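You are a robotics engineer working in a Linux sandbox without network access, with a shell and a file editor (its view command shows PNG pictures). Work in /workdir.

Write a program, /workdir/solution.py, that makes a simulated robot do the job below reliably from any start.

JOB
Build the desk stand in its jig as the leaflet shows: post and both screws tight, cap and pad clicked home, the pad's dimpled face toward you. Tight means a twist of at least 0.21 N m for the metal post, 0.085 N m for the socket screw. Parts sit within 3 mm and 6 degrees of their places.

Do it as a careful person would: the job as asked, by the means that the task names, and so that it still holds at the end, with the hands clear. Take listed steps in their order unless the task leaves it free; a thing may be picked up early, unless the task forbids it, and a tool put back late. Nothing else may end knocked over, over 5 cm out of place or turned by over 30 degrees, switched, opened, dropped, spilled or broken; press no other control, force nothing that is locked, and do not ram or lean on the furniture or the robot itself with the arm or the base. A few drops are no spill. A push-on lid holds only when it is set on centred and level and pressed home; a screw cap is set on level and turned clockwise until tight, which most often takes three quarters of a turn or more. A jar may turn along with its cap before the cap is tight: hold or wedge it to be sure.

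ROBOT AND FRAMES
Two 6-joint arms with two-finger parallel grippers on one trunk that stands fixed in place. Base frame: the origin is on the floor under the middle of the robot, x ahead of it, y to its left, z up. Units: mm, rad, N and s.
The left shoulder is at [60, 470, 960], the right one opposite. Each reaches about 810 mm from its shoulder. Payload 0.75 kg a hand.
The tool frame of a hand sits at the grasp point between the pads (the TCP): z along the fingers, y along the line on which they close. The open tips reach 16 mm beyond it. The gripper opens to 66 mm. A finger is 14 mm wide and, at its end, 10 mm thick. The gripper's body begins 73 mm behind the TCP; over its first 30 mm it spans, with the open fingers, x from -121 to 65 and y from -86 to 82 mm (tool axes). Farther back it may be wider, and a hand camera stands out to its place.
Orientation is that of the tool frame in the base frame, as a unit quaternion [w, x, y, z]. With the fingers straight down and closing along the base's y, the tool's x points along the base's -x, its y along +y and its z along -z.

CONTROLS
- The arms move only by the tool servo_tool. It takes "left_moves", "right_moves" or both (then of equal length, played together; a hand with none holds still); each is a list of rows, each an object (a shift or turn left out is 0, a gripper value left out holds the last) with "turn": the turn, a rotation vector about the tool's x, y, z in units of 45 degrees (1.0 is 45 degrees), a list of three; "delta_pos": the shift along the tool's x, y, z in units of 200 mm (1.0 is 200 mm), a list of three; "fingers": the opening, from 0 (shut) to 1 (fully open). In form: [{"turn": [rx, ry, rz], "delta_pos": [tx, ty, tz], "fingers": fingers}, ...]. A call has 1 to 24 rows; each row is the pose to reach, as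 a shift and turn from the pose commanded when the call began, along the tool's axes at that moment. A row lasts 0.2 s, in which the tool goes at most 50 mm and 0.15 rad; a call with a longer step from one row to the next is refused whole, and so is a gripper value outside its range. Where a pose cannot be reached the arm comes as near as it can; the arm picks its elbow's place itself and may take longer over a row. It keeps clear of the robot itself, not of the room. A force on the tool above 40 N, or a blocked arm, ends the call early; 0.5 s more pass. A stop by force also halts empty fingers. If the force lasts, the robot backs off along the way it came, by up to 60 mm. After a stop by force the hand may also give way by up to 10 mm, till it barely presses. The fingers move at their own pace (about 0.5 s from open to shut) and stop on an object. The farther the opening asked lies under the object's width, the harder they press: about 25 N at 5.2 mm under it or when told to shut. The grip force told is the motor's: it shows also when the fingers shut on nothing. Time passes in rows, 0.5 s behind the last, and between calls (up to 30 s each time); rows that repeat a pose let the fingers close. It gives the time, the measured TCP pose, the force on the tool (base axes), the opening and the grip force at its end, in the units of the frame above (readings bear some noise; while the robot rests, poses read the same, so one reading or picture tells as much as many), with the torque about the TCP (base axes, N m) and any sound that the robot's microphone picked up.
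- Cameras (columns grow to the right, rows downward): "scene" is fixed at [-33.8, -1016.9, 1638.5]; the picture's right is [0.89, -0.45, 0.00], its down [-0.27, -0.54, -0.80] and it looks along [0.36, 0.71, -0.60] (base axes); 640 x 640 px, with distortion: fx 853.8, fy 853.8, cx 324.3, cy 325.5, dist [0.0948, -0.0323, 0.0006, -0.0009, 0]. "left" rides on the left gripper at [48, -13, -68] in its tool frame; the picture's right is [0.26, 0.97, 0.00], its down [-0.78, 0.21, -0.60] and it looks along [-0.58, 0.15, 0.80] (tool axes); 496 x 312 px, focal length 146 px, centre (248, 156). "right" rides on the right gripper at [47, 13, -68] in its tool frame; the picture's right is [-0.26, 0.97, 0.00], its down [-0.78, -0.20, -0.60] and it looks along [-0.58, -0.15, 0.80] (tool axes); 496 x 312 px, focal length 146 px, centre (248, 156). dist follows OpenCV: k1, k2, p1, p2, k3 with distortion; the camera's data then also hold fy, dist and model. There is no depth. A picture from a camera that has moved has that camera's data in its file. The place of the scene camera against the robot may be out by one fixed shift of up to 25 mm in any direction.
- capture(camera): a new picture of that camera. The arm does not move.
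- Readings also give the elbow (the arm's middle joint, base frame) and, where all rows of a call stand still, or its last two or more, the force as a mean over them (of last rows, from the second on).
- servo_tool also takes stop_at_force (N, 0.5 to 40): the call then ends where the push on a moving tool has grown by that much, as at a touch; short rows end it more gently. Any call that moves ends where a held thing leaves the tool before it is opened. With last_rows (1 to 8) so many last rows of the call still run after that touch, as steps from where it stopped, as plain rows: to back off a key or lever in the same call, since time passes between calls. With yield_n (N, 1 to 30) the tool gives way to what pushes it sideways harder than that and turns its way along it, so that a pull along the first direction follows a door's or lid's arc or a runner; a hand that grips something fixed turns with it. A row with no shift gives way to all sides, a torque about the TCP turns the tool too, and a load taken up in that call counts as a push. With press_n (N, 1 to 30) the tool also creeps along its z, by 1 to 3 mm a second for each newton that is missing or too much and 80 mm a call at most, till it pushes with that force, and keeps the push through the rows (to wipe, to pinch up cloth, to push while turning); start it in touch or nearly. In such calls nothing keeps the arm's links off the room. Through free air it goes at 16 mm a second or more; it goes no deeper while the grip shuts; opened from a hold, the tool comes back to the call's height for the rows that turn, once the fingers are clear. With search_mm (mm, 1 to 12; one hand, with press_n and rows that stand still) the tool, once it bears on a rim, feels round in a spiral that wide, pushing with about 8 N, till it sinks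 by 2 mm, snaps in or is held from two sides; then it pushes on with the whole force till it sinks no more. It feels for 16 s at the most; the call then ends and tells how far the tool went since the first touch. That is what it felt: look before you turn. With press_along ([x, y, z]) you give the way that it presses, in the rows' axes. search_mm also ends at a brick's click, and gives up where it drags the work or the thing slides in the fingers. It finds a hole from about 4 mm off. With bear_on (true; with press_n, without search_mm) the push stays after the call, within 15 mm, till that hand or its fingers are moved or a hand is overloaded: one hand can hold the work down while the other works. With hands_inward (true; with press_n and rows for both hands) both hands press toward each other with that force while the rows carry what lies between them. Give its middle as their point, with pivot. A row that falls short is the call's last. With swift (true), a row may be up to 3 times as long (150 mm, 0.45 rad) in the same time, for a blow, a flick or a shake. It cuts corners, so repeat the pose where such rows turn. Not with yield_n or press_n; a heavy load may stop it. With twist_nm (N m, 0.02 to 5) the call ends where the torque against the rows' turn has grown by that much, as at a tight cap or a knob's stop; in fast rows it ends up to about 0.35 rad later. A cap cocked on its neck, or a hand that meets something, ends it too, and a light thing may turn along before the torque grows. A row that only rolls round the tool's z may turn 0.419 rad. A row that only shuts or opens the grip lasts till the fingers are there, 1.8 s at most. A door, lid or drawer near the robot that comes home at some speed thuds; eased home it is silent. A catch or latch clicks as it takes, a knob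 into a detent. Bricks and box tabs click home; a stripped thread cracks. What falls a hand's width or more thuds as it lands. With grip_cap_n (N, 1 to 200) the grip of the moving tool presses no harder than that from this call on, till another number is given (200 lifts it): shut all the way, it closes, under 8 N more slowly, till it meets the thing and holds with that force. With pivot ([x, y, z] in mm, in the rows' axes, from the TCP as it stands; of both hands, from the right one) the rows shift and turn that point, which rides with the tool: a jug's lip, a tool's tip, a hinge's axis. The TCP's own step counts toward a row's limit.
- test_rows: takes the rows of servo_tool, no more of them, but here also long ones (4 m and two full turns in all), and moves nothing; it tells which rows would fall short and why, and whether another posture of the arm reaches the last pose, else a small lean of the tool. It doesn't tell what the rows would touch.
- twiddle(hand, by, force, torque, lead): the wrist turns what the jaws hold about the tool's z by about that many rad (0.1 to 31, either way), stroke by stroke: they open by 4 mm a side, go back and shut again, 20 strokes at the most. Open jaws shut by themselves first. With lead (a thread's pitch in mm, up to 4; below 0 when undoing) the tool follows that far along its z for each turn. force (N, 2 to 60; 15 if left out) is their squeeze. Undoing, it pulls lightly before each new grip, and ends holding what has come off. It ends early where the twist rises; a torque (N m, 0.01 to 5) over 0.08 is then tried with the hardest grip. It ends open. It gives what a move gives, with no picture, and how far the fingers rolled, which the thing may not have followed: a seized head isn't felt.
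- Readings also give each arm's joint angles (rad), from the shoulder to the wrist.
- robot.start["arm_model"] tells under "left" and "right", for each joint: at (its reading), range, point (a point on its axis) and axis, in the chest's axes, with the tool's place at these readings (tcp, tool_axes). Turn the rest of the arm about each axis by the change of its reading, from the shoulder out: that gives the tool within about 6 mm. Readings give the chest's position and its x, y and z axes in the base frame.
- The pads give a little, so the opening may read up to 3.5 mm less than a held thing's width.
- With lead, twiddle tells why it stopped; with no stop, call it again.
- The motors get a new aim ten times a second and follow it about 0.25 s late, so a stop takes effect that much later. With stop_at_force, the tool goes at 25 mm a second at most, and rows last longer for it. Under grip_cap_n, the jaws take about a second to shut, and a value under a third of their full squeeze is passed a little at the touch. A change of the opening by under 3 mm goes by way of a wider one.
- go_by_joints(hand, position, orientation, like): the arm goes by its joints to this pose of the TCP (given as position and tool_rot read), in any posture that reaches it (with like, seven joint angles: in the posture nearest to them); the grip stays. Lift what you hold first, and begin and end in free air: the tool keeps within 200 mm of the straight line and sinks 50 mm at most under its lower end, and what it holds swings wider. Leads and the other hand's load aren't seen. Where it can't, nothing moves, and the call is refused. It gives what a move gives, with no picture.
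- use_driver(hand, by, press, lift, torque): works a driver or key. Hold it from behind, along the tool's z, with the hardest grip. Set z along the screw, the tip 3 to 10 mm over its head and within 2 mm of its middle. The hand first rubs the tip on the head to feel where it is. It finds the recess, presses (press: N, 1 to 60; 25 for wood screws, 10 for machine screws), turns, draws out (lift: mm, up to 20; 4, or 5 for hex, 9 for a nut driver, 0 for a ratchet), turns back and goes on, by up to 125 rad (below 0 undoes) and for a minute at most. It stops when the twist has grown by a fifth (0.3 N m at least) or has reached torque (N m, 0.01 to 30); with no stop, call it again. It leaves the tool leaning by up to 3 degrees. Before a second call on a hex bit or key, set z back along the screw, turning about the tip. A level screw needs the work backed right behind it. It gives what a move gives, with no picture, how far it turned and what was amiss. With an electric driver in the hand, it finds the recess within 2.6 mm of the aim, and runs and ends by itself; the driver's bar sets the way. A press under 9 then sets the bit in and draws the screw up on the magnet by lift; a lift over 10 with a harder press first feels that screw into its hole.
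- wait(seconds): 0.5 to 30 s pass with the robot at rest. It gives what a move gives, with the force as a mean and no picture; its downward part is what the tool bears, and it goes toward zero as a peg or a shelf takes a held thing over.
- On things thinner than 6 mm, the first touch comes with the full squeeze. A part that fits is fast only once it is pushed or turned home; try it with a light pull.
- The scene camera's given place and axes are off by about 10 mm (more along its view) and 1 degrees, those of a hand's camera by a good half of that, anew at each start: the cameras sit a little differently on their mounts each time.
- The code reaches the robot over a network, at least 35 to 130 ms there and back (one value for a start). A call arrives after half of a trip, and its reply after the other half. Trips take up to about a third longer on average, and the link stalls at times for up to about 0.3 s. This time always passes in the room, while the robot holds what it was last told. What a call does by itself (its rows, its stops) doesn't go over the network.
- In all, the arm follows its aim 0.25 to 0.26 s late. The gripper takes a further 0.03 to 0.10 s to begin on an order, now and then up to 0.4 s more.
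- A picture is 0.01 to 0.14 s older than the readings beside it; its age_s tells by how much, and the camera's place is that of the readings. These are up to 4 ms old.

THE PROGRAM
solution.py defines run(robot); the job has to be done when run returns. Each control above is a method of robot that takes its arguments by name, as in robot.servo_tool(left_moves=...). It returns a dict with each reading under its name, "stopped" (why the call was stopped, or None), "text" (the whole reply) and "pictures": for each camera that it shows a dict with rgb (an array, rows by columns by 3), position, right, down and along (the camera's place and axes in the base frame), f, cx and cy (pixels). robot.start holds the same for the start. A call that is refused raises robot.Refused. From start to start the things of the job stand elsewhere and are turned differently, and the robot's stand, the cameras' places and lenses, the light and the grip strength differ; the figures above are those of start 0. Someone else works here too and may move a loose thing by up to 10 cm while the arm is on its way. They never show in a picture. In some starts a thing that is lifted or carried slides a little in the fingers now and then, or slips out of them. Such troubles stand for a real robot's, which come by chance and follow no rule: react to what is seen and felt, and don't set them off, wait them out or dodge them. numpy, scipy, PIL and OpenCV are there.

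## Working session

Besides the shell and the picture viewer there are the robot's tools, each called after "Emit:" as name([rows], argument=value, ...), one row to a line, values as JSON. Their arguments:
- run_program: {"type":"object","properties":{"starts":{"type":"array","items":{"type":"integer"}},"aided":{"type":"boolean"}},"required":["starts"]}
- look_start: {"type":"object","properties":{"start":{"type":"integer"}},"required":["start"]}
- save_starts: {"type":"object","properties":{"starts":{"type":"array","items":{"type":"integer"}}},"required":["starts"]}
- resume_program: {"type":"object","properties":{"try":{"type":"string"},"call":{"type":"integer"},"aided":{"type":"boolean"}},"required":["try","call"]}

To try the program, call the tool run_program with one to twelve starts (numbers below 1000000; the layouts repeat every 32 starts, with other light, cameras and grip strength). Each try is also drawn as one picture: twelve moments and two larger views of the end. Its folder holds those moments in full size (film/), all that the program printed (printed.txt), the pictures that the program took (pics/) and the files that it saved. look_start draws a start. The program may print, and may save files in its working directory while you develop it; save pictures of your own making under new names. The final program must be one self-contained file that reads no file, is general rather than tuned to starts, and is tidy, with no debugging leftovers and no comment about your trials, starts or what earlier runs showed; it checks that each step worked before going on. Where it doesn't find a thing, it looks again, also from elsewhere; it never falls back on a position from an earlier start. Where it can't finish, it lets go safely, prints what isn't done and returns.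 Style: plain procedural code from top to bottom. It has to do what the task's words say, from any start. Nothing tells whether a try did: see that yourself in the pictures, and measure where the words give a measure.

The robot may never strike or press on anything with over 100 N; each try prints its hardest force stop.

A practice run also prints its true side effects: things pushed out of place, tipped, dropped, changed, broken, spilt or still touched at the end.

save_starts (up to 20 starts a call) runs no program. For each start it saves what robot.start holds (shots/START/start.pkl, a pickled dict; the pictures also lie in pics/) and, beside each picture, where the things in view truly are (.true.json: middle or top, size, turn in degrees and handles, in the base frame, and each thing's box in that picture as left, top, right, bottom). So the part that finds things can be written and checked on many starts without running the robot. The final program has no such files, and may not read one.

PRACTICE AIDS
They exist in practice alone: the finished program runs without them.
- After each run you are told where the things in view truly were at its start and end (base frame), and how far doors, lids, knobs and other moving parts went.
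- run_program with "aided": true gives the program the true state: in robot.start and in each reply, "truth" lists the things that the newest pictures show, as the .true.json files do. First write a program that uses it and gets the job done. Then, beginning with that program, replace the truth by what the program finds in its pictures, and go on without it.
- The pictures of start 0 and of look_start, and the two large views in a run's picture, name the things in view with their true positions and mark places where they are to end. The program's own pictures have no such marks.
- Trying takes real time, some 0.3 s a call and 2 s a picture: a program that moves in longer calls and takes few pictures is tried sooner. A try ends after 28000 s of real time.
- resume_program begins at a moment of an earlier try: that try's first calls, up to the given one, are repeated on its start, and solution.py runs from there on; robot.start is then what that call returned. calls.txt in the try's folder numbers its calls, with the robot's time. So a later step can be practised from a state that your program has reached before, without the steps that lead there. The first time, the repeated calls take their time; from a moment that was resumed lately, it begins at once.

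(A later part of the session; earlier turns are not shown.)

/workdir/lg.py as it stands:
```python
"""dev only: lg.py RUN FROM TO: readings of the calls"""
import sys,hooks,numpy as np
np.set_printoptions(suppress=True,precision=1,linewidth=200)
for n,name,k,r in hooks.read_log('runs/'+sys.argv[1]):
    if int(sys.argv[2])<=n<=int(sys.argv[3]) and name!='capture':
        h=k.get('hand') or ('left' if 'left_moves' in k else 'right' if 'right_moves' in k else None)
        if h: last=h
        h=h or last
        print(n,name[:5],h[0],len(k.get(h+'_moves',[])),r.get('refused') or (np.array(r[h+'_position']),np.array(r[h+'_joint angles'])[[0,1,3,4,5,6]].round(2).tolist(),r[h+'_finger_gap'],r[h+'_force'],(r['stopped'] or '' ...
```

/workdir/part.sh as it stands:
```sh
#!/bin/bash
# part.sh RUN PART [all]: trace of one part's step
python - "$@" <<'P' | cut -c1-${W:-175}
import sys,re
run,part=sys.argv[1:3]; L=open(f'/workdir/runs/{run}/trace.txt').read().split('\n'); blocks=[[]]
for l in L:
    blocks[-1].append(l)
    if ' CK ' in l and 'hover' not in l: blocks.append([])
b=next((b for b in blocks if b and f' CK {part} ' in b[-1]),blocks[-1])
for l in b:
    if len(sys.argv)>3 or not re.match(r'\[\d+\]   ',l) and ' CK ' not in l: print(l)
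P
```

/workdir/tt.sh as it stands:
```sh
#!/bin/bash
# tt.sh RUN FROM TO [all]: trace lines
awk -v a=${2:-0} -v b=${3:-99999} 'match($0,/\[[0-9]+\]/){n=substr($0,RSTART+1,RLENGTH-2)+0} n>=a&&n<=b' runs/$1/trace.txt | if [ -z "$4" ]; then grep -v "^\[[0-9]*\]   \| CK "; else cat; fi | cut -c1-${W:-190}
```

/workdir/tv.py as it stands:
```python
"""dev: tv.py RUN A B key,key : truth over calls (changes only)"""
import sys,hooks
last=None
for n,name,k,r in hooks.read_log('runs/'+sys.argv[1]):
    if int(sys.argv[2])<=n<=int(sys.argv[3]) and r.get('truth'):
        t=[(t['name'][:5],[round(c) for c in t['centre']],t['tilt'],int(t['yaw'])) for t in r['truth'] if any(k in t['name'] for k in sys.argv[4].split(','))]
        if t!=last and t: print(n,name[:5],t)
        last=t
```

Emit:
run_program(starts=[15,62,42,63,2,5,8,25,29,21], aided=true)

```text
start 15: the program ran to its end; ended at 1291 s after 900 calls; force stops 0; side effects: ds washer1 on the floor; picture: runs/044_start15/film.png
truly, at the start (base frame, mm): foot plate middle [385.0, 124.0, 776.0], turned 39.0 degrees; steel weight middle [525.0, 275.0, 769.0], turned -65.0 degrees; steel weight middle [566.0, 189.0, 769.0], turned -65.0 degrees; base dome middle [405.0, 290.0, 766.0], turned -80.0 degrees; grip sleeve middle [706.0, 227.0, 790.0], turned -151.0 degrees; arm collar middle [426.0, -376.0, 765.0], turned 27.0 degrees; swivel arm middle [578.0, -201.0, 766.0], turned 147.0 degrees; pad holder middle [734.0, -374.0, 766.0], turned 79.0 degrees; nylon washer middle [591.0, 99.0, 767.0], turned -96.0 degrees; brass cup washer middle [582.0, 13.0, 769.0], turned -96.0 degrees; nylon washer middle [587.0, 56.0, 767.0], turned -96.0 degrees; brass cup washer middle [578.0, -30.0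, 769.0], turned -96.0 degrees; metal post middle [463.0, 379.0, 805.0], turned 95.0 degrees; post cap middle [317.0, -323.0, 757.0], turned -55.0 degrees; sample charging pad middle [593.0, -354.0, 820.0], turned -91.0 degrees; socket screw middle [363.0, -234.0, 759.0], turned 8.0 degrees
truly, at the end (base frame, mm): foot plate middle [410.0, 5.0, 784.0], turned -90.0 degrees; base dome middle [416.0, 5.0, 778.0], turned -125.0 degrees; grip sleeve middle [416.0, 5.0, 835.0], turned 162.0 degrees; arm collar middle [482.0, -75.0, 771.0], turned -142.0 degrees; swivel arm middle [578.0, -201.0, 766.0], turned 147.0 degrees; pad holder middle [734.0, -374.0, 766.0], turned 79.0 degrees; brass cup washer middle [582.0, 13.0, 769.0], turned -96.0 degrees; nylon washer middle [585.0, 59.0, 770.0], turned -105.0 degrees; brass cup washer middle [578.0, -29.0, 769.0], turned -96.0 degrees; metal post middle [416.0, 5.0, 850.0], turned 30.0 degrees; post cap middle [502.0, -135.0, 758.0], turned 21.0 degrees; sample charging pad middle [593.0, -354.0, 820.0], turned -91.0 degrees; socket screw middle [363.0, -234.0, 759.0], turned 8.0 degrees; socket screw middle [473.0, 122.0, 759.0], turned -95.0 degrees; fastener board middle [580.0, -5.0, 761.0], turned -96.0 degrees; bottom shell middle [385.0, -559.0, 771.0], turned 0.0 degrees
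[652] Trouble: the nylon1 slipped out
[754] Trouble: the nylon1 is not on its seat
[858] Trouble: the nylon1 is not to be seen
enough time 900 8

start 62: the program ran to its end; ended at 1645 s after 1245 calls; force stops 0; side effects: none; picture: runs/044_start62/film.png
truly, at the start (base frame, mm): foot plate middle [396.0, 128.0, 776.0], turned 50.0 degrees; steel weight middle [515.0, 225.0, 769.0], turned -90.0 degrees; steel weight middle [515.0, 130.0, 769.0], turned -90.0 degrees; base dome middle [391.0, 301.0, 766.0], turned -178.0 degrees; grip sleeve middle [629.0, 277.0, 790.0], turned -164.0 degrees; arm collar middle [407.0, -370.0, 765.0], turned 45.0 degrees; swivel arm middle [545.0, -231.0, 766.0], turned 22.0 degrees; pad holder middle [748.0, -332.0, 766.0], turned 98.0 degrees; nylon washer middle [570.0, 55.0, 767.0], turned -90.0 degrees; brass cup washer middle [570.0, -31.0, 769.0], turned -90.0 degrees; nylon washer middle [570.0, 12.0, 767.0], turned -90.0 degrees; brass cup washer middle [570.0, -74.0, 769.0], turned -90.0 degrees; metal post middle [544.0, 304.0, 805.0], turned 124.0 degrees; post cap middle [343.0, -501.0, 757.0], turned 151.0 degrees; sample charging pad middle [598.0, -393.0, 820.0], turned -91.0 degrees; socket screw middle [481.0, 23.0, 759.0], turned 128.0 degrees
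truly, at the end (base frame, mm): foot plate middle [409.0, -45.0, 784.0], turned -89.0 degrees; base dome middle [415.0, -44.0, 778.0], turned 155.0 degrees; grip sleeve middle [415.0, -45.0, 835.0], turned 154.0 degrees; arm collar middle [415.0, -65.0, 892.0], turned -91.0 degrees; swivel arm middle [414.0, -139.0, 908.0], turned -89.0 degrees; pad holder middle [748.0, -332.0, 766.0], turned 98.0 degrees; nylon washer middle [414.0, -95.0, 890.0], turned -112.0 degrees; brass cup washer middle [414.0, -95.0, 908.0], turned -30.0 degrees; nylon washer middle [415.0, -184.0, 907.0], turned -89.0 degrees; brass cup washer middle [569.0, -74.0, 769.0], turned -89.0 degrees; metal post middle [415.0, -45.0, 850.0], turned 70.0 degrees; post cap middle [415.0, -45.0, 905.0], turned -174.0 degrees; sample charging pad middle [564.0, -394.0, 820.0], turned -91.0 degrees; socket screw middle [481.0, 23.0, 759.0], turned 128.0 degrees; socket screw middle [414.0, -95.0, 908.0], turned -22.0 degrees; bottom shell middle [385.0, -609.0, 771.0], turned 0.0 degrees
[1242] DRAGGED for holder est[ 570 -395  760] err(5.7 -1.1 0.5) tilt 0 yaw -91/-91 
[1242] Trouble: no grip reaches the holder
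[1244] Trouble: no grip reaches the holder
[1244] Trouble: no grip reaches the holder
[1244] Trouble: no grip reaches the holder
[1244] Trouble: no grip reaches the holder
[1244] Trouble: no grip reaches the holder
[1244] Not done: holder, cup2, screw2, pad

start 42: the program ran to its end; ended at 2722 s after 2084 calls; force stops 2, the hardest at 47 N; side effects: none; picture: runs/044_start42/film.png
truly, at the start (base frame, mm): foot plate middle [405.0, 108.0, 776.0], turned -74.0 degrees; steel weight middle [522.0, 235.0, 769.0], turned -86.0 degrees; steel weight middle [528.0, 140.0, 769.0], turned -86.0 degrees; base dome middle [404.0, 269.0, 766.0], turned -99.0 degrees; grip sleeve middle [652.0, 262.0, 790.0], turned 140.0 degrees; arm collar middle [351.0, -291.0, 765.0], turned -36.0 degrees; swivel arm middle [445.0, -382.0, 766.0], turned -93.0 degrees; pad holder middle [574.0, -255.0, 766.0], turned -166.0 degrees; nylon washer middle [572.0, 58.0, 767.0], turned -97.0 degrees; brass cup washer middle [561.0, -27.0, 769.0], turned -97.0 degrees; nylon washer middle [567.0, 16.0, 767.0], turned -97.0 degrees; brass cup washer middle [556.0, -70.0, 769.0], turned -97.0 degrees; metal post middle [611.0, 174.0, 805.0], turned -154.0 degrees; post cap middle [369.0, -484.0, 757.0], turned 93.0 degrees; sample charging pad middle [587.0, -409.0, 820.0], turned -93.0 degrees; socket screw middle [321.0, 28.0, 759.0], turned 26.0 degrees
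truly, at the end (base frame, mm): foot plate middle [409.0, -45.0, 784.0], turned -90.0 degrees; base dome middle [415.0, -45.0, 778.0], turned -139.0 degrees; grip sleeve middle [415.0, -45.0, 835.0], turned 95.0 degrees; arm collar middle [415.0, -65.0, 892.0], turned -92.0 degrees; swivel arm middle [414.0, -139.0, 908.0], turned -89.0 degrees; pad holder middle [405.0, -196.0, 928.0], turned -125.0 degrees; brass cup washer middle [414.0, -95.0, 908.0], turned -60.0 degrees; nylon washer middle [526.0, -202.0, 751.0], turned 162.0 degrees; post cap middle [415.0, -45.0, 905.0], turned 159.0 degrees; sample charging pad middle [587.0, -409.0, 820.0], turned -93.0 degrees; socket screw middle [414.0, -95.0, 908.0], turned 11.0 degrees; socket screw middle [446.0, -179.0, 762.0], turned 56.0 degrees; fastener board middle [559.0, -46.0, 761.0], turned -97.0 degrees; hex key middle [526.0, -389.0, 770.0], turned -93.0 degrees; tool board middle [554.0, -407.0, 775.0], turned -93.0 degrees; leaflet middle [736.0, -108.0, 883.0], turned -89.0 degrees
[250] Trouble: the dome slipped out
[1601] Trouble: an arm was stopped
[1777] Trouble: an arm was stopped
[1782] Trouble: an arm was stopped
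[1790] Trouble: no grip reaches the screw2
[1947] Trouble: the fingers missed the screw2
[2037] Trouble: the fingers missed the screw2
[2084] Trouble: the fingers missed the screw2
enough troubles 2084 15

start 63: the program ran to its end; ended at 2419 s after 2060 calls; force stops 0; side effects: none; picture: runs/044_start63/film.png
truly, at the start (base frame, mm): foot plate middle [366.0, 197.0, 776.0], turned -90.0 degrees; steel weight middle [492.0, 271.0, 769.0], turned -91.0 degrees; steel weight middle [490.0, 176.0, 769.0], turned -91.0 degrees; base dome middle [359.0, 318.0, 766.0], turned 24.0 degrees; grip sleeve middle [534.0, 357.0, 790.0], turned 86.0 degrees; arm collar middle [319.0, -339.0, 765.0], turned 22.0 degrees; swivel arm middle [416.0, -280.0, 766.0], turned -92.0 degrees; pad holder middle [506.0, -205.0, 766.0], turned -87.0 degrees; nylon washer middle [527.0, 74.0, 767.0], turned -95.0 degrees; brass cup washer middle [519.0, -12.0, 769.0], turned -95.0 degrees; nylon washer middle [523.0, 31.0, 767.0], turned -95.0 degrees; brass cup washer middle [515.0, -55.0, 769.0], turned -95.0 degrees; metal post middle [602.0, 223.0, 805.0], turned 29.0 degrees; post cap middle [325.0, -443.0, 757.0], turned -40.0 degrees; sample charging pad middle [548.0, -355.0, 820.0], turned -93.0 degrees; socket screw middle [382.0, -60.0, 767.0], turned 105.0 degrees
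truly, at the end (base frame, mm): foot plate middle [359.0, 5.0, 784.0], turned -90.0 degrees; base dome middle [365.0, 5.0, 778.0], turned 4.0 degrees; grip sleeve middle [365.0, 5.0, 835.0], turned 42.0 degrees; arm collar middle [365.0, -15.0, 892.0], turned -90.0 degrees; swivel arm middle [365.0, -88.0, 908.0], turned -90.0 degrees; pad holder middle [365.0, -150.0, 924.0], turned -91.0 degrees; nylon washer middle [365.0, -44.0, 890.0], turned -103.0 degrees; brass cup washer middle [365.0, -44.0, 908.0], turned 42.0 degrees; brass cup washer middle [366.0, -133.0, 925.0], turned -43.0 degrees; post cap middle [365.0, 5.0, 905.0], turned 39.0 degrees; sample charging pad middle [365.0, -166.0, 981.0], turned -90.0 degrees; socket screw middle [365.0, -44.0, 908.0], turned -106.0 degrees; bottom shell middle [335.0, -559.0, 771.0], turned 0.0 degrees; green test lead middle [376.0, 432.0, 752.0]; blue test lead middle [376.0, 520.0, 752.0]; bottom shell middle [435.0, -559.0, 771.0], turned 0.0 degrees
[1024] Trouble: the arm did not go home
[1302] DRAGGED for screw1 est[ 517 -351  759] err(-0.1 3.7 -0.3) tilt 0 yaw -93/-93 
[1478] Trouble: an arm was stopped
[1497] Trouble: an arm was stopped

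start 2: the program ran to its end; ended at 1111 s after 814 calls; force stops 0; side effects: none; picture: runs/044_start2/film.png
truly, at the start (base frame, mm): foot plate middle [341.0, 238.0, 776.0], turned 0.0 degrees; steel weight middle [465.0, 325.0, 769.0], turned -90.0 degrees; steel weight middle [465.0, 230.0, 769.0], turned -90.0 degrees; base dome middle [326.0, 367.0, 766.0], turned -160.0 degrees; grip sleeve middle [658.0, 308.0, 790.0], turned 169.0 degrees; arm collar middle [292.0, -222.0, 765.0], turned -48.0 degrees; swivel arm middle [379.0, -274.0, 766.0], turned -106.0 degrees; pad holder middle [318.0, -407.0, 766.0], turned -24.0 degrees; nylon washer middle [507.0, 136.0, 767.0], turned -86.0 degrees; brass cup washer middle [514.0, 51.0, 769.0], turned -86.0 degrees; nylon washer middle [511.0, 94.0, 767.0], turned -86.0 degrees; brass cup washer middle [517.0, 8.0, 769.0], turned -86.0 degrees; metal post middle [595.0, 266.0, 805.0], turned 74.0 degrees; post cap middle [298.0, -320.0, 757.0], turned -35.0 degrees; sample charging pad middle [523.0, -266.0, 820.0], turned -91.0 degrees; socket screw middle [345.0, 21.0, 767.0], turned -142.0 degrees
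truly, at the end (base frame, mm): foot plate middle [359.0, 55.0, 784.0], turned -90.0 degrees; base dome middle [365.0, 56.0, 778.0], turned 171.0 degrees; grip sleeve middle [365.0, 55.0, 835.0], turned 126.0 degrees; swivel arm middle [379.0, -274.0, 766.0], turned -106.0 degrees; pad holder middle [318.0, -407.0, 766.0], turned -24.0 degrees; nylon washer middle [470.0, 106.0, 751.0], turned -104.0 degrees; brass cup washer middle [516.0, 49.0, 769.0], turned -86.0 degrees; nylon washer middle [513.0, 92.0, 767.0], turned -86.0 degrees; brass cup washer middle [519.0, 6.0, 769.0], turned -86.0 degrees; sample charging pad middle [523.0, -266.0, 820.0], turned -91.0 degrees; socket screw middle [269.0, -452.0, 759.0], turned 158.0 degrees; socket screw middle [448.0, -110.0, 759.0], turned -9.0 degrees; bottom shell middle [335.0, -509.0, 771.0], turned 0.0 degrees; bottom shell middle [435.0, -509.0, 771.0], turned 0.0 degrees; shell board middle [435.0, -503.0, 758.0], turned -90.0 degrees; bottom shell middle [535.0, -509.0, 771.0], turned 0.0 degrees
[640] Trouble: the nylon1 slipped out
[682] Trouble: the nylon1 slipped out
[714] Trouble: the fingers missed the nylon1
[746] Trouble: the fingers missed the nylon1
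[778] Trouble: the fingers missed the nylon1
[809] Trouble: the nylon1 slipped out
[809] Not done: nylon1, arm, cup1, nylon2, screw1, holder, cup2, screw2, pad

start 5: the program ran to its end; ended at 2296 s after 1794 calls; force stops 0; side effects: none; picture: runs/044_start5/film.png
truly, at the start (base frame, mm): foot plate middle [373.0, 106.0, 776.0], turned -140.0 degrees; steel weight middle [503.0, 237.0, 769.0], turned -81.0 degrees; steel weight middle [518.0, 143.0, 769.0], turned -81.0 degrees; base dome middle [397.0, 277.0, 766.0], turned -178.0 degrees; grip sleeve middle [545.0, 329.0, 790.0], turned -69.0 degrees; arm collar middle [334.0, -340.0, 765.0], turned 72.0 degrees; swivel arm middle [280.0, -37.0, 766.0], turned 77.0 degrees; pad holder middle [611.0, -439.0, 766.0], turned 56.0 degrees; nylon washer middle [524.0, 54.0, 767.0], turned -89.0 degrees; brass cup washer middle [526.0, -31.0, 769.0], turned -89.0 degrees; nylon washer middle [525.0, 11.0, 767.0], turned -89.0 degrees; brass cup washer middle [527.0, -74.0, 769.0], turned -89.0 degrees; metal post middle [448.0, -11.0, 805.0], turned -169.0 degrees; post cap middle [362.0, -499.0, 757.0], turned -129.0 degrees; sample charging pad middle [515.0, -427.0, 820.0], turned -79.0 degrees; socket screw middle [607.0, 134.0, 759.0], turned 12.0 degrees
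truly, at the end (base frame, mm): foot plate middle [359.0, -44.0, 784.0], turned -89.0 degrees; base dome middle [365.0, -45.0, 778.0], turned 167.0 degrees; grip sleeve middle [364.0, -44.0, 835.0], turned -113.0 degrees; arm collar middle [365.0, -64.0, 892.0], turned -90.0 degrees; swivel arm middle [365.0, -138.0, 908.0], turned -90.0 degrees; pad holder middle [365.0, -200.0, 924.0], turned -90.0 degrees; brass cup washer middle [365.0, -94.0, 908.0], turned -80.0 degrees; brass cup washer middle [365.0, -182.0, 925.0], turned -60.0 degrees; post cap middle [365.0, -44.0, 905.0], turned -50.0 degrees; sample charging pad middle [365.0, -216.0, 981.0], turned -90.0 degrees; socket screw middle [365.0, -183.0, 925.0], turned -43.0 degrees; socket screw middle [365.0, -94.0, 908.0], turned -91.0 degrees; blue test lead middle [376.0, 470.0, 752.0]; bottom shell middle [335.0, -609.0, 771.0], turned 0.0 degrees; green test lead middle [376.0, 382.0, 752.0]; hex key middle [450.0, -423.0, 770.0], turned -79.0 degrees
[135] Trouble: the weight1 slipped out

start 8: the program ran to its end; ended at 2152 s after 1738 calls; force stops 0; side effects: none; picture: runs/044_start8/film.png
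truly, at the start (base frame, mm): foot plate middle [357.0, 172.0, 776.0], turned -85.0 degrees; steel weight middle [470.0, 276.0, 769.0], turned -87.0 degrees; steel weight middle [476.0, 182.0, 769.0], turned -87.0 degrees; base dome middle [353.0, 291.0, 766.0], turned 170.0 degrees; grip sleeve middle [671.0, 318.0, 790.0], turned 124.0 degrees; arm collar middle [334.0, -277.0, 765.0], turned -149.0 degrees; swivel arm middle [665.0, -375.0, 766.0], turned -56.0 degrees; pad holder middle [504.0, -161.0, 766.0], turned 11.0 degrees; nylon washer middle [520.0, 105.0, 767.0], turned -90.0 degrees; brass cup washer middle [520.0, 19.0, 769.0], turned -90.0 degrees; nylon washer middle [520.0, 62.0, 767.0], turned -90.0 degrees; brass cup washer middle [520.0, -24.0, 769.0], turned -90.0 degrees; metal post middle [606.0, 186.0, 805.0], turned -72.0 degrees; post cap middle [364.0, -372.0, 757.0], turned 55.0 degrees; sample charging pad middle [538.0, -367.0, 820.0], turned -91.0 degrees; socket screw middle [327.0, -5.0, 767.0], turned -138.0 degrees
truly, at the end (base frame, mm): foot plate middle [359.0, 4.0, 784.0], turned -90.0 degrees; base dome middle [364.0, 4.0, 778.0], turned 152.0 degrees; grip sleeve middle [364.0, 5.0, 835.0], turned 62.0 degrees; arm collar middle [365.0, -16.0, 892.0], turned -90.0 degrees; swivel arm middle [365.0, -90.0, 908.0], turned -90.0 degrees; pad holder middle [365.0, -151.0, 924.0], turned -90.0 degrees; brass cup washer middle [365.0, -45.0, 908.0], turned -116.0 degrees; post cap middle [365.0, 4.0, 904.0], turned 95.0 degrees; sample charging pad middle [365.0, -168.0, 981.0], turned -90.0 degrees; socket screw middle [365.0, -45.0, 908.0], turned 57.0 degrees; bottom shell middle [335.0, -559.0, 771.0], turned 0.0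 degrees; green test lead middle [376.0, 432.0, 752.0]; blue test lead middle [376.0, 520.0, 752.0]; bottom shell middle [435.0, -559.0, 771.0], turned 0.0 degrees; shell board middle [435.0, -553.0, 758.0], turned -90.0 degrees; purple test lead middle [376.0, 608.0, 752.0]

start 25: the program ran to its end; ended at 2364 s after 1864 calls; force stops 0; side effects: none; picture: runs/044_start25/film.png
truly, at the start (base frame, mm): foot plate middle [306.0, 37.0, 776.0], turned -14.0 degrees; steel weight middle [453.0, 211.0, 769.0], turned -108.0 degrees; steel weight middle [423.0, 121.0, 769.0], turned -108.0 degrees; base dome middle [316.0, 227.0, 766.0], turned 91.0 degrees; grip sleeve middle [453.0, 17.0, 790.0], turned 85.0 degrees; arm collar middle [302.0, -321.0, 765.0], turned 120.0 degrees; swivel arm middle [522.0, -259.0, 766.0], turned 176.0 degrees; pad holder middle [306.0, -475.0, 766.0], turned -36.0 degrees; nylon washer middle [539.0, 20.0, 767.0], turned -89.0 degrees; brass cup washer middle [540.0, -66.0, 769.0], turned -89.0 degrees; nylon washer middle [539.0, -23.0, 767.0], turned -89.0 degrees; brass cup washer middle [541.0, -109.0, 769.0], turned -89.0 degrees; metal post middle [632.0, 240.0, 805.0], turned 169.0 degrees; post cap middle [314.0, -410.0, 757.0], turned -14.0 degrees; sample charging pad middle [521.0, -401.0, 820.0], turned -75.0 degrees; socket screw middle [390.0, -203.0, 767.0], turned -99.0 degrees
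truly, at the end (base frame, mm): foot plate middle [360.0, -95.0, 784.0], turned -90.0 degrees; base dome middle [366.0, -95.0, 778.0], turned -90.0 degrees; grip sleeve middle [366.0, -95.0, 835.0], turned 86.0 degrees; arm collar middle [366.0, -116.0, 892.0], turned -89.0 degrees; swivel arm middle [366.0, -190.0, 908.0], turned -91.0 degrees; pad holder middle [365.0, -252.0, 924.0], turned -91.0 degrees; brass cup washer middle [366.0, -146.0, 908.0], turned 105.0 degrees; brass cup washer middle [365.0, -235.0, 925.0], turned -64.0 degrees; metal post middle [366.0, -95.0, 850.0], turned 104.0 degrees; post cap middle [366.0, -95.0, 905.0], turned 67.0 degrees; sample charging pad middle [365.0, -268.0, 981.0], turned -89.0 degrees; socket screw middle [366.0, -145.0, 908.0], turned -116.0 degrees; socket screw middle [365.0, -234.0, 925.0], turned -49.0 degrees; purple test lead middle [376.0, 508.0, 752.0]; blue test lead middle [376.0, 420.0, 752.0]; hex key middle [458.0, -401.0, 770.0], turned -75.0 degrees
[402] Trouble: the post could not be taken

start 29: the program ran to its end; ended at 1836 s after 1306 calls; force stops 0; side effects: ds screw2 on the floor; picture: runs/044_start29/film.png
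truly, at the start (base frame, mm): foot plate middle [354.0, 167.0, 776.0], turned 102.0 degrees; steel weight middle [465.0, 275.0, 769.0], turned -90.0 degrees; steel weight middle [465.0, 180.0, 769.0], turned -90.0 degrees; base dome middle [332.0, 303.0, 766.0], turned -149.0 degrees; grip sleeve middle [648.0, 337.0, 790.0], turned -121.0 degrees; arm collar middle [453.0, -68.0, 765.0], turned -113.0 degrees; swivel arm middle [646.0, -427.0, 766.0], turned 71.0 degrees; pad holder middle [320.0, -247.0, 766.0], turned -179.0 degrees; nylon washer middle [535.0, 65.0, 767.0], turned -88.0 degrees; brass cup washer middle [538.0, -21.0, 769.0], turned -88.0 degrees; nylon washer middle [537.0, 22.0, 767.0], turned -88.0 degrees; brass cup washer middle [539.0, -64.0, 769.0], turned -88.0 degrees; metal post middle [534.0, 267.0, 805.0], turned 165.0 degrees; post cap middle [306.0, -429.0, 757.0], turned -18.0 degrees; sample charging pad middle [495.0, -353.0, 820.0], turned -124.0 degrees; socket screw middle [514.0, 121.0, 759.0], turned -31.0 degrees
truly, at the end (base frame, mm): foot plate middle [359.0, 3.0, 784.0], turned -67.0 degrees; base dome middle [365.0, 6.0, 778.0], turned -164.0 degrees; grip sleeve middle [365.0, 6.0, 835.0], turned -165.0 degrees; arm collar middle [367.0, -15.0, 892.0], turned -85.0 degrees; swivel arm middle [367.0, -89.0, 907.0], turned -93.0 degrees; pad holder middle [320.0, -247.0, 766.0], turned -179.0 degrees; brass cup washer middle [369.0, -44.0, 907.0], turned -75.0 degrees; nylon washer middle [364.0, -133.0, 921.0], turned 160.0 degrees; brass cup washer middle [538.0, -64.0, 769.0], turned -88.0 degrees; metal post middle [365.0, 6.0, 850.0], turned 110.0 degrees; post cap middle [365.0, 6.0, 906.0], turned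 29.0 degrees; sample charging pad middle [495.0, -353.0, 820.0], turned -124.0 degrees; socket screw middle [514.0, 121.0, 759.0], turned -31.0 degrees; weight board middle [465.0, 228.0, 761.0], turned -90.0 degrees; fastener board middle [537.0, -40.0, 761.0], turned -88.0 degrees; bottom shell middle [335.0, -559.0, 771.0], turned 0.0 degrees
[1087] Trouble: the screw1 is not on its seat
[1205] Trouble: the screw1 is not to be seen
enough time 1306 12

start 21: the program ran to its end; ended at 2401 s after 1979 calls; force stops 0; side effects: none; picture: runs/044_start21/film.png
truly, at the start (base frame, mm): foot plate middle [350.0, 236.0, 776.0], turned -79.0 degrees; steel weight middle [492.0, 329.0, 769.0], turned -91.0 degrees; steel weight middle [490.0, 234.0, 769.0], turned -91.0 degrees; base dome middle [374.0, 389.0, 766.0], turned 72.0 degrees; grip sleeve middle [625.0, 396.0, 790.0], turned -42.0 degrees; arm collar middle [283.0, -145.0, 765.0], turned 76.0 degrees; swivel arm middle [412.0, -236.0, 766.0], turned 96.0 degrees; pad holder middle [332.0, -394.0, 766.0], turned -130.0 degrees; nylon washer middle [517.0, 91.0, 767.0], turned -92.0 degrees; brass cup washer middle [514.0, 5.0, 769.0], turned -92.0 degrees; nylon washer middle [515.0, 48.0, 767.0], turned -92.0 degrees; brass cup washer middle [512.0, -38.0, 769.0], turned -92.0 degrees; metal post middle [452.0, 155.0, 805.0], turned 92.0 degrees; post cap middle [309.0, -276.0, 757.0], turned -96.0 degrees; sample charging pad middle [559.0, -329.0, 820.0], turned -83.0 degrees; socket screw middle [361.0, 62.0, 767.0], turned 21.0 degrees
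truly, at the end (base frame, mm): foot plate middle [359.0, 56.0, 784.0], turned -90.0 degrees; base dome middle [365.0, 55.0, 778.0], turned 42.0 degrees; grip sleeve middle [365.0, 55.0, 835.0], turned -95.0 degrees; arm collar middle [366.0, 35.0, 892.0], turned -88.0 degrees; swivel arm middle [366.0, -38.0, 908.0], turned -91.0 degrees; pad holder middle [365.0, -99.0, 924.0], turned -90.0 degrees; brass cup washer middle [367.0, 6.0, 908.0], turned -31.0 degrees; brass cup washer middle [365.0, -82.0, 925.0], turned -61.0 degrees; post cap middle [365.0, 55.0, 904.0], turned 134.0 degrees; sample charging pad middle [366.0, -115.0, 981.0], turned -90.0 degrees; socket screw middle [365.0, -82.0, 925.0], turned -146.0 degrees; socket screw middle [367.0, 6.0, 908.0], turned 46.0 degrees; bottom shell middle [335.0, -509.0, 771.0], turned 0.0 degrees; green test lead middle [376.0, 482.0, 752.0]; bottom shell middle [435.0, -509.0, 771.0], turned 0.0 degrees; blue test lead middle [376.0, 570.0, 752.0]
[163] Trouble: the foot slipped out
```

```bash
cd /workdir; ./part.sh 044_start15 nylon1 all | cut -c1-190 | head -70
```

```text
[589] PLAN nylon1 left cost 6.0 tilt 30 w 24  
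[593]   look l nylon1:0.49
[595]   look l nylon1:0.40
[595] approach nylon1 True 0.40 est[592  96 766] err(1.2 -3.0 0.1) tilt 0
[597]   look l nylon1:0.40
[609]   settle 4 (0.1 -0.1 -0.2) trim (0.4 0.1 1.5) stretch 548
[610] grasp nylon1 left gap 23.5 F 3.8
[612]   look l nylon1:0.39 in(2.8 0.3 9.9) lean(0.4 -9.6) 
[612] pick nylon1   gap 23.5 est[594  97 793] err(0.8 -2.9 1.7) tilt 10
[614]   look l nylon1:0.55 in(1.6 0.2 9.5) lean(-4.4 3.0) (-3.6 -2.8 44.3)
[616]   look l nylon1:0.47 in(1.4 0.2 9.4) lean(-1.1 -1.3) (1.6 0.7 26.4)
[616] bring nylon1  (1.6 0.7 26.4) gap 23.5 est[416 -47 914] err(0.1 -3.2 -0.1) tilt 3
[616] CK nylon1_hover 811 1096
[622]   settle 2 (0.6 -0.0 0.9) trim (-0.4 -0.1 1.6) stretch 547
[623]   look l nylon1:0.46 in(1.3 0.2 9.4) lean(-1.6 -1.2) (1.4 -0.6 23.3)
[632]   settle 3 (-0.1 -0.3 0.8) trim (-0.6 -0.3 1.6) stretch 548
[633]   look l nylon1:0.46 in(1.3 0.2 9.4) lean(-1.7 -1.1) (1.2 -0.7 23.3)
[642]   settle 3 (-0.4 -0.5 0.7) trim (-0.2 0.0 2.6) stretch 549
[643]   look l nylon1:0.45 in(1.2 0.2 9.5) lean(-1.8 -1.3) (0.7 -0.8 23.3)
[652] order wait RuntimeError('the nylon1 slipped out') None
[652] !! Trouble: the nylon1 slipped out
[655]   look l nylon1:0.35
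[655] shows_seated nylon1 False 0.35 lie(-0.1 -0.4 -1.4 -0.2 -0.2 -31.7) est[413 -47 886] err(5.3 1.8 1.4) tilt 90
[658]   look r 
[658]   look r nylon1:0.42
[658] shows_seated nylon1 False 0.42 lie(0.1 -0.2 -0.8 -0.2 -0.2 -30.2) est[413 -47 887] err(5.2 2.0 2.1) tilt 90
[660]   look r 
[662]   look r 
[662] seen_close nylon1 True [413. -47. 907.] 29 28 36 36 49  est[413 -46 887] err(4.6 2.7 1.8) tilt 90
[662] find_again nylon1   est[413 -46 887] err(4.6 2.7 1.8) tilt 90
[662] PLAN nylon1 right cost 2.6 tilt 6 w 24  
[664]   look r nylon1:0.33
[665]   look r nylon1:0.34
[667]   look r nylon1:0.76
[667] approach nylon1 True 0.76 est[414 -46 885] err(5.9 3.3 0.3) tilt 90
[669]   look r nylon1:0.87
[684]   settle 5 (-0.1 0.5 1.6) trim (-0.4 -0.0 1.0) stretch 552
[685] servo_tool  pop F [1.8, 2.9, 3.2] gap 23.2 
[685] grasp nylon1 right gap 23.2 F 4.3
[687]   look r collar:0.08 nylon1:0.32 in(5.0 -0.1 11.5) lean(-7.5 -12.3) (-1.3 0.3 21.3)
[687] pick nylon1  (-1.3 0.3 21.3) gap 23.2 est[412 -47 909] err(4.9 3.0 -0.7) tilt 90
[689]   look r collar:0.06 nylon1:0.34 in(5.3 -0.1 11.2) lean(-5.0 -2.5) (-9.2 -12.3 41.8)
[691]   look r tray:0.00 board:0.24 collar:0.21 nylon1:0.29 in(4.9 -0.1 10.9) lean(-3.7 -1.5) (-13.0 -13.5 26.0)
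[691] bring nylon1  (-13.0 -13.5 26.0) gap 23.2 est[400 -61 914] err(4.0 1.0 -0.4) tilt 82
[691] CK nylon1_hover 900 1217
[697]   settle 2 (-16.9 -16.7 -6.2) trim (5.0 5.0 5.0) stretch 623
[698]   look r tray:0.00 board:0.18 collar:0.07 nylon1:0.32 in(4.7 -0.1 11.0) lean(2.7 -2.7) 
[707]   settle 3 (-14.8 -16.4 -4.0) trim (5.0 5.0 5.0) stretch 621
[708]   look r tray:0.00 board:0.14 collar:0.08 nylon1:0.35 in(4.7 -0.1 11.1) lean(1.0 -2.6) 
[709] go_by_joints  thud F [11.6, 13.4, -0.3] gap 23.0 
[710] go_by_joints  thud F [-8.6, -8.6, -0.4] gap 23.0 
[711] wait  thud F [-7.7, -8.7, -0.2] gap 23.0 
[717]   settle 3 (-14.9 -16.5 -2.3) trim (5.0 5.0 5.0) stretch 622
[718]   look r board:0.17 collar:0.05 nylon1:0.43 in(4.7 -0.1 11.2) lean(-0.7 -1.2) 
[727]   settle 3 (-15.0 -17.2 -5.3) trim (5.0 5.0 5.0) stretch 622
[728]   look r board:0.16 collar:0.10 nylon1:0.49 in(4.6 -0.1 11.2) lean(-1.0 -0.4) 
[728] (-13.0 -13.5 26.0) lined  play (0.1 -0.1 -0.1 -0.4 0.1 0.3)
[728] insert nylon1 0.0  gap 23.0 est[398 -64 904] err(-187.4 -123.5 144.7) tilt 36
[729] servo_tool  thud, thud F [5.9, 6.6, 1.8] gap 38.0 
[731]   look r collar:0.12 cap:0.04 nylon1:0.04
[731] shows_seated nylon1 False 0.04 lie(-0.0 0.0 0.0 -0.0 -0.0 -30.6) est[413 -47 888] err(-172.0 -106.0 129.1) tilt 36
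[741]   settle 3 (0.1 0.6 0.9) trim (-0.3 -0.3 0.9) stretch 553
s6:1.9 [744]  wiggle 4.0: 4.4 
s6:2.4 s3:1.8 [749]  wiggle 7.0: 3.6 
[751] tamp nylon1   est[413 -47 888] err(-172.0 -106.0 129.1) tilt 36
[752]   look r collar:0.12 cap:0.04 nylon1:0.08
[752] shows_seated nylon1 False 0.08 lie(-0.0 0.0 0.0 -0.0 -0.0 -30.5) est[413 -47 888] err(-171.9 -106.1 129.1) tilt 36
[754]   look r collar:0.12 cap:0.06
[754]   look r collar:0.12 cap:0.06 nylon1:0.07
[754] shows_seated nylon1 False 0.07 lie(-0.0 0.0 0.0 -0.0 -0.0 -30.7) est[413 -47 888] err(-172.0 -105.8 129.1) tilt 36
```

```bash
cd /workdir; ./part.sh 044_start2 nylon1 | cut -c1-190 | head -50; python tv.py 044_start2 620 814 nylon | head -30
```

```text
620 servo [('nylon', [507, 136, 767], 0, -86), ('nylon', [511, 94, 767], 0, -86)]
637 servo [('nylon', [508, 137, 769], 12, -85), ('nylon', [511, 94, 767], 0, -86)]
638 servo [('nylon', [510, 136, 797], 11, -85), ('nylon', [511, 94, 767], 0, -86)]
640 servo [('nylon', [469, 99, 754], 15, -97), ('nylon', [511, 94, 767], 0, -86)]
675 wait [('nylon', [469, 99, 754], 15, -96), ('nylon', [511, 94, 767], 0, -86)]
679 servo [('nylon', [469, 98, 751], 0, -100), ('nylon', [513, 92, 767], 0, -86)]
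710 servo [('nylon', [470, 99, 751], 0, -100), ('nylon', [513, 92, 767], 0, -86)]
743 servo [('nylon', [470, 100, 751], 0, -101), ('nylon', [513, 92, 767], 0, -86)]
806 servo [('nylon', [470, 104, 751], 0, -103), ('nylon', [513, 92, 767], 0, -86)]
807 servo [('nylon', [470, 105, 751], 0, -103), ('nylon', [513, 92, 767], 0, -86)]
809 servo [('nylon', [470, 106, 751], 0, -104), ('nylon', [513, 92, 767], 0, -86)]
```

```bash
cd /workdir; ./tt.sh 044_start2 620 814 | cut -c1-190 | head -50; python lg.py 044_start15 640 653 | cut -c1-150; python tv.py 044_start15 609 690 nylon,collar | cut -c1-150; R=044 C="(170,20,330,150)" S=3 N=4 python mp.py 15:612 15:616 15:633 15:643 15:655 15:667 2:633 2:639
```

```text
[622] shows_seated cap True 0.57 lie(0.3 -0.1 -0.0 0.7 1.9 -30.0) est[361  58 897] err(-4.1 3.1 -0.4) tilt 0
[622] let_go cap True  est[361  58 897] err(-4.1 3.1 -0.4) tilt 0
[622] PLAN nylon1 left cost 3.5 tilt 6 w 24  
[628] approach nylon1 True 0.60 est[504 143 766] err(-3.1 6.6 0.0) tilt 0
[637] grasp nylon1 left gap 23.0 F 5.5
[639] pick nylon1   gap 22.8 est[507 140 796] err(-3.3 4.3 3.2) tilt 11
[640] order servo_tool RuntimeError('the nylon1 slipped out') thud
[640] !! Trouble: the nylon1 slipped out
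[657] seen_close nylon1 True [466. 104. 750.] 61 64  est[465 104 750] err(-3.8 5.4 1.0) tilt 15
[657] find_again nylon1   est[465 104 750] err(-3.8 5.4 1.0) tilt 15
[657] PLAN nylon1 left cost 5.3 tilt 6 w 24  
[661] approach nylon1 True 0.76 est[468 105 750] err(-1.3 5.6 1.0) tilt 15
[681] grasp nylon1 left gap 27.2 F 4.5
[682] order servo_tool RuntimeError('the nylon1 slipped out') None
[682] !! Trouble: the nylon1 slipped out
[688] seen_close nylon1 True [468. 105. 750.] 71 71  est[467 103 750] err(-2.2 5.1 -0.0) tilt 0
[688] find_again nylon1   est[467 103 750] err(-2.2 5.1 -0.0) tilt 0
[688] PLAN nylon1 left cost 5.3 tilt 6 w 24  
[692] approach nylon1 True 0.72 est[466 104 750] err(-2.6 6.0 -0.0) tilt 0
[714] !! Trouble: the fingers missed the nylon1
[720] seen_close nylon1 True [466. 104. 750.] 71 72  est[467 104 750] err(-3.3 5.5 -0.0) tilt 0
[720] find_again nylon1   est[467 104 750] err(-3.3 5.5 -0.0) tilt 0
[720] PLAN nylon1 left cost 5.3 tilt 6 w 24  
[724] approach nylon1 True 0.64 est[467 105 750] err(-3.5 6.5 -0.0) tilt 0
[746] !! Trouble: the fingers missed the nylon1
[752] seen_close nylon1 True [467. 106. 750.] 72 73  est[466 105 750] err(-3.5 5.3 -0.0) tilt 0
[752] find_again nylon1   est[466 105 750] err(-3.5 5.3 -0.0) tilt 0
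[752] PLAN nylon1 left cost 5.3 tilt 6 w 24  
[756] approach nylon1 True 0.69 est[466 106 750] err(-3.6 5.8 -0.0) tilt 0
[778] !! Trouble: the fingers missed the nylon1
[784] seen_close nylon1 True [467. 106. 750.] 71 72  est[467 105 750] err(-3.0 5.4 -0.0) tilt 0
[784] find_again nylon1   est[467 105 750] err(-3.0 5.4 -0.0) tilt 0
[784] PLAN nylon1 left cost 5.3 tilt 6 w 24  
[788] approach nylon1 True 0.67 est[466 106 750] err(-3.6 6.1 -0.0) tilt 0
[808] grasp nylon1 left gap 25.0 F 3.8
[809] order servo_tool RuntimeError('the nylon1 slipped out') None
[809] !! Trouble: the nylon1 slipped out
[809] !! Not done: nylon1, arm, cup1, nylon2, screw1, holder, cup2, screw2, pad
640 go_by l 0 (array([415.3, -39.9, 930.6]), [0.91, 0.69, 1.03, 0.19, 0.97, -0.15], 23.5, [1.3, -1.4, -3.4], '')
641 go_by l 0 (array([415.1, -40.4, 919.9]), [0.91, 0.7, 1.04, 0.22, 0.95, -0.17], 23.5, [0.0, 0.6, 2.6], '')
642 wait l 0 (array([415.4, -40.6, 918.6]), [0.91, 0.71, 1.04, 0.22, 0.95, -0.17], 23.5, [-1.6, 1.2, 1.3], '')
644 go_by l 0 (array([415.8, -39.1, 930. ]), [0.91, 0.7, 1.03, 0.19, 0.98, -0.16], 23.5, [1.5, -1.3, -4.7], '')
645 go_by l 0 (array([415.5, -40. , 919.6]), [0.9, 0.7, 1.05, 0.23, 0.95, -0.18], 23.5, [0.4, 0.5, 2.5], '')
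646 wait l 0 (array([415.9, -39.3, 916.6]), [0.9, 0.71, 1.05, 0.23, 0.95, -0.18], 23.5, [-2.9, 3.8, 0.0], '')
647 go_by l 0 (array([415.1, -40.7, 930.7]), [0.91, 0.7, 1.02, 0.19, 0.98, -0.15], 23.5, [2.3, -1.7, -4.1], '')
648 go_by l 0 (array([416.2, -40.4, 920.4]), [0.9, 0.71, 1.03, 0.23, 0.97, -0.18], 23.5, [1.0, -1.2, 2.7], '')
649 wait l 0 (array([416.4, -39.9, 919.2]), [0.9, 0.71, 1.03, 0.23, 0.96, -0.18], 23.5, [-1.8, 0.9, 1.8], '')
650 go_by l 0 (array([414.6, -41.1, 930.2]), [0.92, 0.7, 1.03, 0.19, 0.97, -0.15], 23.3, [1.6, -1.9, -3.2], '')
651 go_by l 0 (array([415.2, -40.9, 919.8]), [0.9, 0.71, 1.04, 0.22, 0.96, -0.17], 20.3, [0.4, -0.6, 3.0], '')
652 wait l 0 (array([415.8, -41.2, 918.6]), [0.9, 0.71, 1.04, 0.23, 0.95, -0.18], 10.6, [1.4, -1.7, 3.5], '')
653 servo l 2 (array([415.9, -41.2, 918.6]), [0.9, 0.71, 1.04, 0.23, 0.95, -0.18], 16.6, [-1.0, 1.5, -0.9], '')
609 wait [('arm c', [415, -16, 892], 1, -90), ('nylon', [591, 99, 767], 0, -96), ('nylon', [585, 59, 770], 34, -104)]
610 servo [('arm c', [415, -16, 892], 1, -90), ('nylon', [592, 99, 769], 11, -96), ('nylon', [585, 59, 770], 35, -105)]
611 servo [('arm c', [415, -16, 892], 1, -90), ('nylon', [593, 100, 795], 10, -95), ('nylon', [585, 59, 770], 36, -105)]
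613 servo [('arm c', [415, -16, 892], 1, -90), ('nylon', [411, -48, 934], 7, -120), ('nylon', [585, 59, 770], 36, -105)]
615 servo [('arm c', [415, -16, 892], 1, -90), ('nylon', [416, -44, 916], 3, -120), ('nylon', [585, 59, 770], 36, -105)]
617 go_by [('arm c', [415, -16, 892], 1, -90), ('nylon', [416, -44, 922], 5, -120), ('nylon', [585, 59, 770], 36, -105)]
618 go_by [('arm c', [415, -16, 892], 1, -90), ('nylon', [416, -45, 913], 4, -120), ('nylon', [585, 59, 770], 36, -105)]
619 wait [('arm c', [415, -16, 892], 1, -90), ('nylon', [416, -45, 911], 3, -120), ('nylon', [585, 59, 770], 36, -105)]
620 go_by [('arm c', [415, -16, 892], 1, -90), ('nylon', [415, -45, 924], 5, -120), ('nylon', [585, 59, 770], 36, -105)]
621 go_by [('arm c', [415, -16, 892], 1, -90), ('nylon', [416, -46, 913], 3, -120), ('nylon', [585, 59, 770], 36, -105)]
622 wait [('arm c', [415, -16, 892], 1, -90), ('nylon', [416, -45, 913], 3, -120), ('nylon', [585, 59, 770], 36, -105)]
624 go_by [('arm c', [415, -16, 892], 1, -90), ('nylon', [415, -45, 923], 5, -120), ('nylon', [585, 59, 770], 36, -105)]
625 go_by [('arm c', [415, -16, 892], 1, -90), ('nylon', [415, -45, 912], 3, -121), ('nylon', [585, 59, 770], 36, -105)]
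626 wait [('arm c', [415, -16, 892], 1, -90), ('nylon', [415, -45, 910], 3, -120), ('nylon', [585, 59, 770], 36, -105)]
627 go_by [('arm c', [415, -16, 892], 1, -90), ('nylon', [414, -45, 925], 5, -120), ('nylon', [585, 59, 770], 36, -105)]
628 go_by [('arm c', [415, -16, 892], 1, -90), ('nylon', [416, -45, 914], 3, -120), ('nylon', [585, 59, 770], 36, -105)]
629 wait [('arm c', [415, -16, 892], 1, -90), ('nylon', [416, -45, 913], 3, -120), ('nylon', [585, 59, 770], 36, -105)]
630 go_by [('arm c', [415, -16, 892], 1, -90), ('nylon', [414, -46, 924], 5, -120), ('nylon', [585, 59, 770], 36, -105)]
631 go_by [('arm c', [415, -16, 892], 1, -90), ('nylon', [415, -46, 913], 3, -120), ('nylon', [585, 59, 770], 36, -105)]
632 wait [('arm c', [415, -16, 892], 1, -90), ('nylon', [416, -45, 913], 3, -120), ('nylon', [585, 59, 770], 36, -105)]
634 go_by [('arm c', [415, -16, 892], 1, -90), ('nylon', [414, -45, 923], 4, -120), ('nylon', [585, 59, 770], 36, -105)]
635 go_by [('arm c', [415, -16, 892], 1, -90), ('nylon', [415, -45, 913], 3, -120), ('nylon', [585, 59, 770], 36, -105)]
636 wait [('arm c', [415, -16, 892], 1, -90), ('nylon', [415, -45, 912], 3, -120), ('nylon', [585, 59, 770], 36, -105)]
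637 go_by [('arm c', [415, -16, 892], 1, -90), ('nylon', [415, -45, 923], 4, -120), ('nylon', [585, 59, 770], 36, -105)]
638 go_by [('arm c', [415, -16, 892], 1, -90), ('nylon', [415, -45, 912], 3, -120), ('nylon', [585, 59, 770], 36, -105)]
639 wait [('arm c', [415, -16, 892], 1, -90), ('nylon', [415, -45, 910], 3, -120), ('nylon', [585, 59, 770], 36, -105)]
640 go_by [('arm c', [415, -16, 892], 1, -90), ('nylon', [415, -45, 925], 4, -120), ('nylon', [585, 59, 770], 36, -105)]
641 go_by [('arm c', [415, -16, 892], 1, -90), ('nylon', [415, -45, 914], 3, -120), ('nylon', [585, 59, 770], 36, -105)]
642 wait [('arm c', [415, -16, 892], 1, -90), ('nylon', [415, -45, 913], 3, -120), ('nylon', [585, 59, 770], 36, -105)]
644 go_by [('arm c', [415, -16, 892], 1, -90), ('nylon', [415, -44, 924], 4, -120), ('nylon', [585, 59, 770], 36, -105)]
645 go_by [('arm c', [415, -16, 892], 1, -90), ('nylon', [415, -45, 914], 3, -120), ('nylon', [585, 59, 770], 36, -105)]
646 wait [('arm c', [415, -16, 892], 1, -90), ('nylon', [416, -44, 911], 3, -120), ('nylon', [585, 59, 770], 36, -105)]
647 go_by [('arm c', [415, -16, 892], 1, -90), ('nylon', [415, -46, 925], 5, -120), ('nylon', [585, 59, 770], 36, -105)]
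648 go_by [('arm c', [415, -16, 892], 1, -90), ('nylon', [416, -45, 915], 3, -120), ('nylon', [585, 59, 770], 36, -105)]
649 wait [('arm c', [415, -16, 892], 1, -90), ('nylon', [416, -45, 913], 3, -120), ('nylon', [585, 59, 770], 36, -105)]
650 go_by [('arm c', [415, -16, 892], 1, -90), ('nylon', [414, -46, 924], 12, -120), ('nylon', [585, 59, 770], 36, -105)]
651 go_by [('arm c', [415, -16, 892], 1, -90), ('nylon', [407, -49, 900], 92, -56), ('nylon', [585, 59, 770], 36, -105)]
652 wait [('arm c', [415, -16, 892], 1, -92), ('nylon', [409, -48, 902], 76, -102), ('nylon', [585, 59, 770], 36, -105)]
653 servo [('arm c', [415, -16, 892], 1, -92), ('nylon', [408, -49, 900], 88, -67), ('nylon', [585, 59, 770], 36, -105)]
654 servo [('arm c', [415, -16, 892], 1, -92), ('nylon', [408, -49, 900], 90, -59), ('nylon', [585, 59, 770], 36, -105)]
685 servo [('arm c', [414, -16, 892], 2, -93), ('nylon', [407, -51, 899], 91, -72), ('nylon', [585, 59, 770], 36, -105)]
686 servo [('arm c', [415, -15, 917], 1, -93), ('nylon', [407, -50, 925], 90, -75), ('nylon', [585, 59, 770], 36, -105)]
688 servo [('arm c', [422, -32, 930], 14, -123), ('nylon', [402, -58, 946], 78, -130), ('nylon', [585, 59, 770], 36, -105)]
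690 servo [('arm c', [419, -35, 920], 7, -124), ('nylon', [396, -62, 929], 82, -137), ('nylon', [585, 59, 770], 36, -105)]
```

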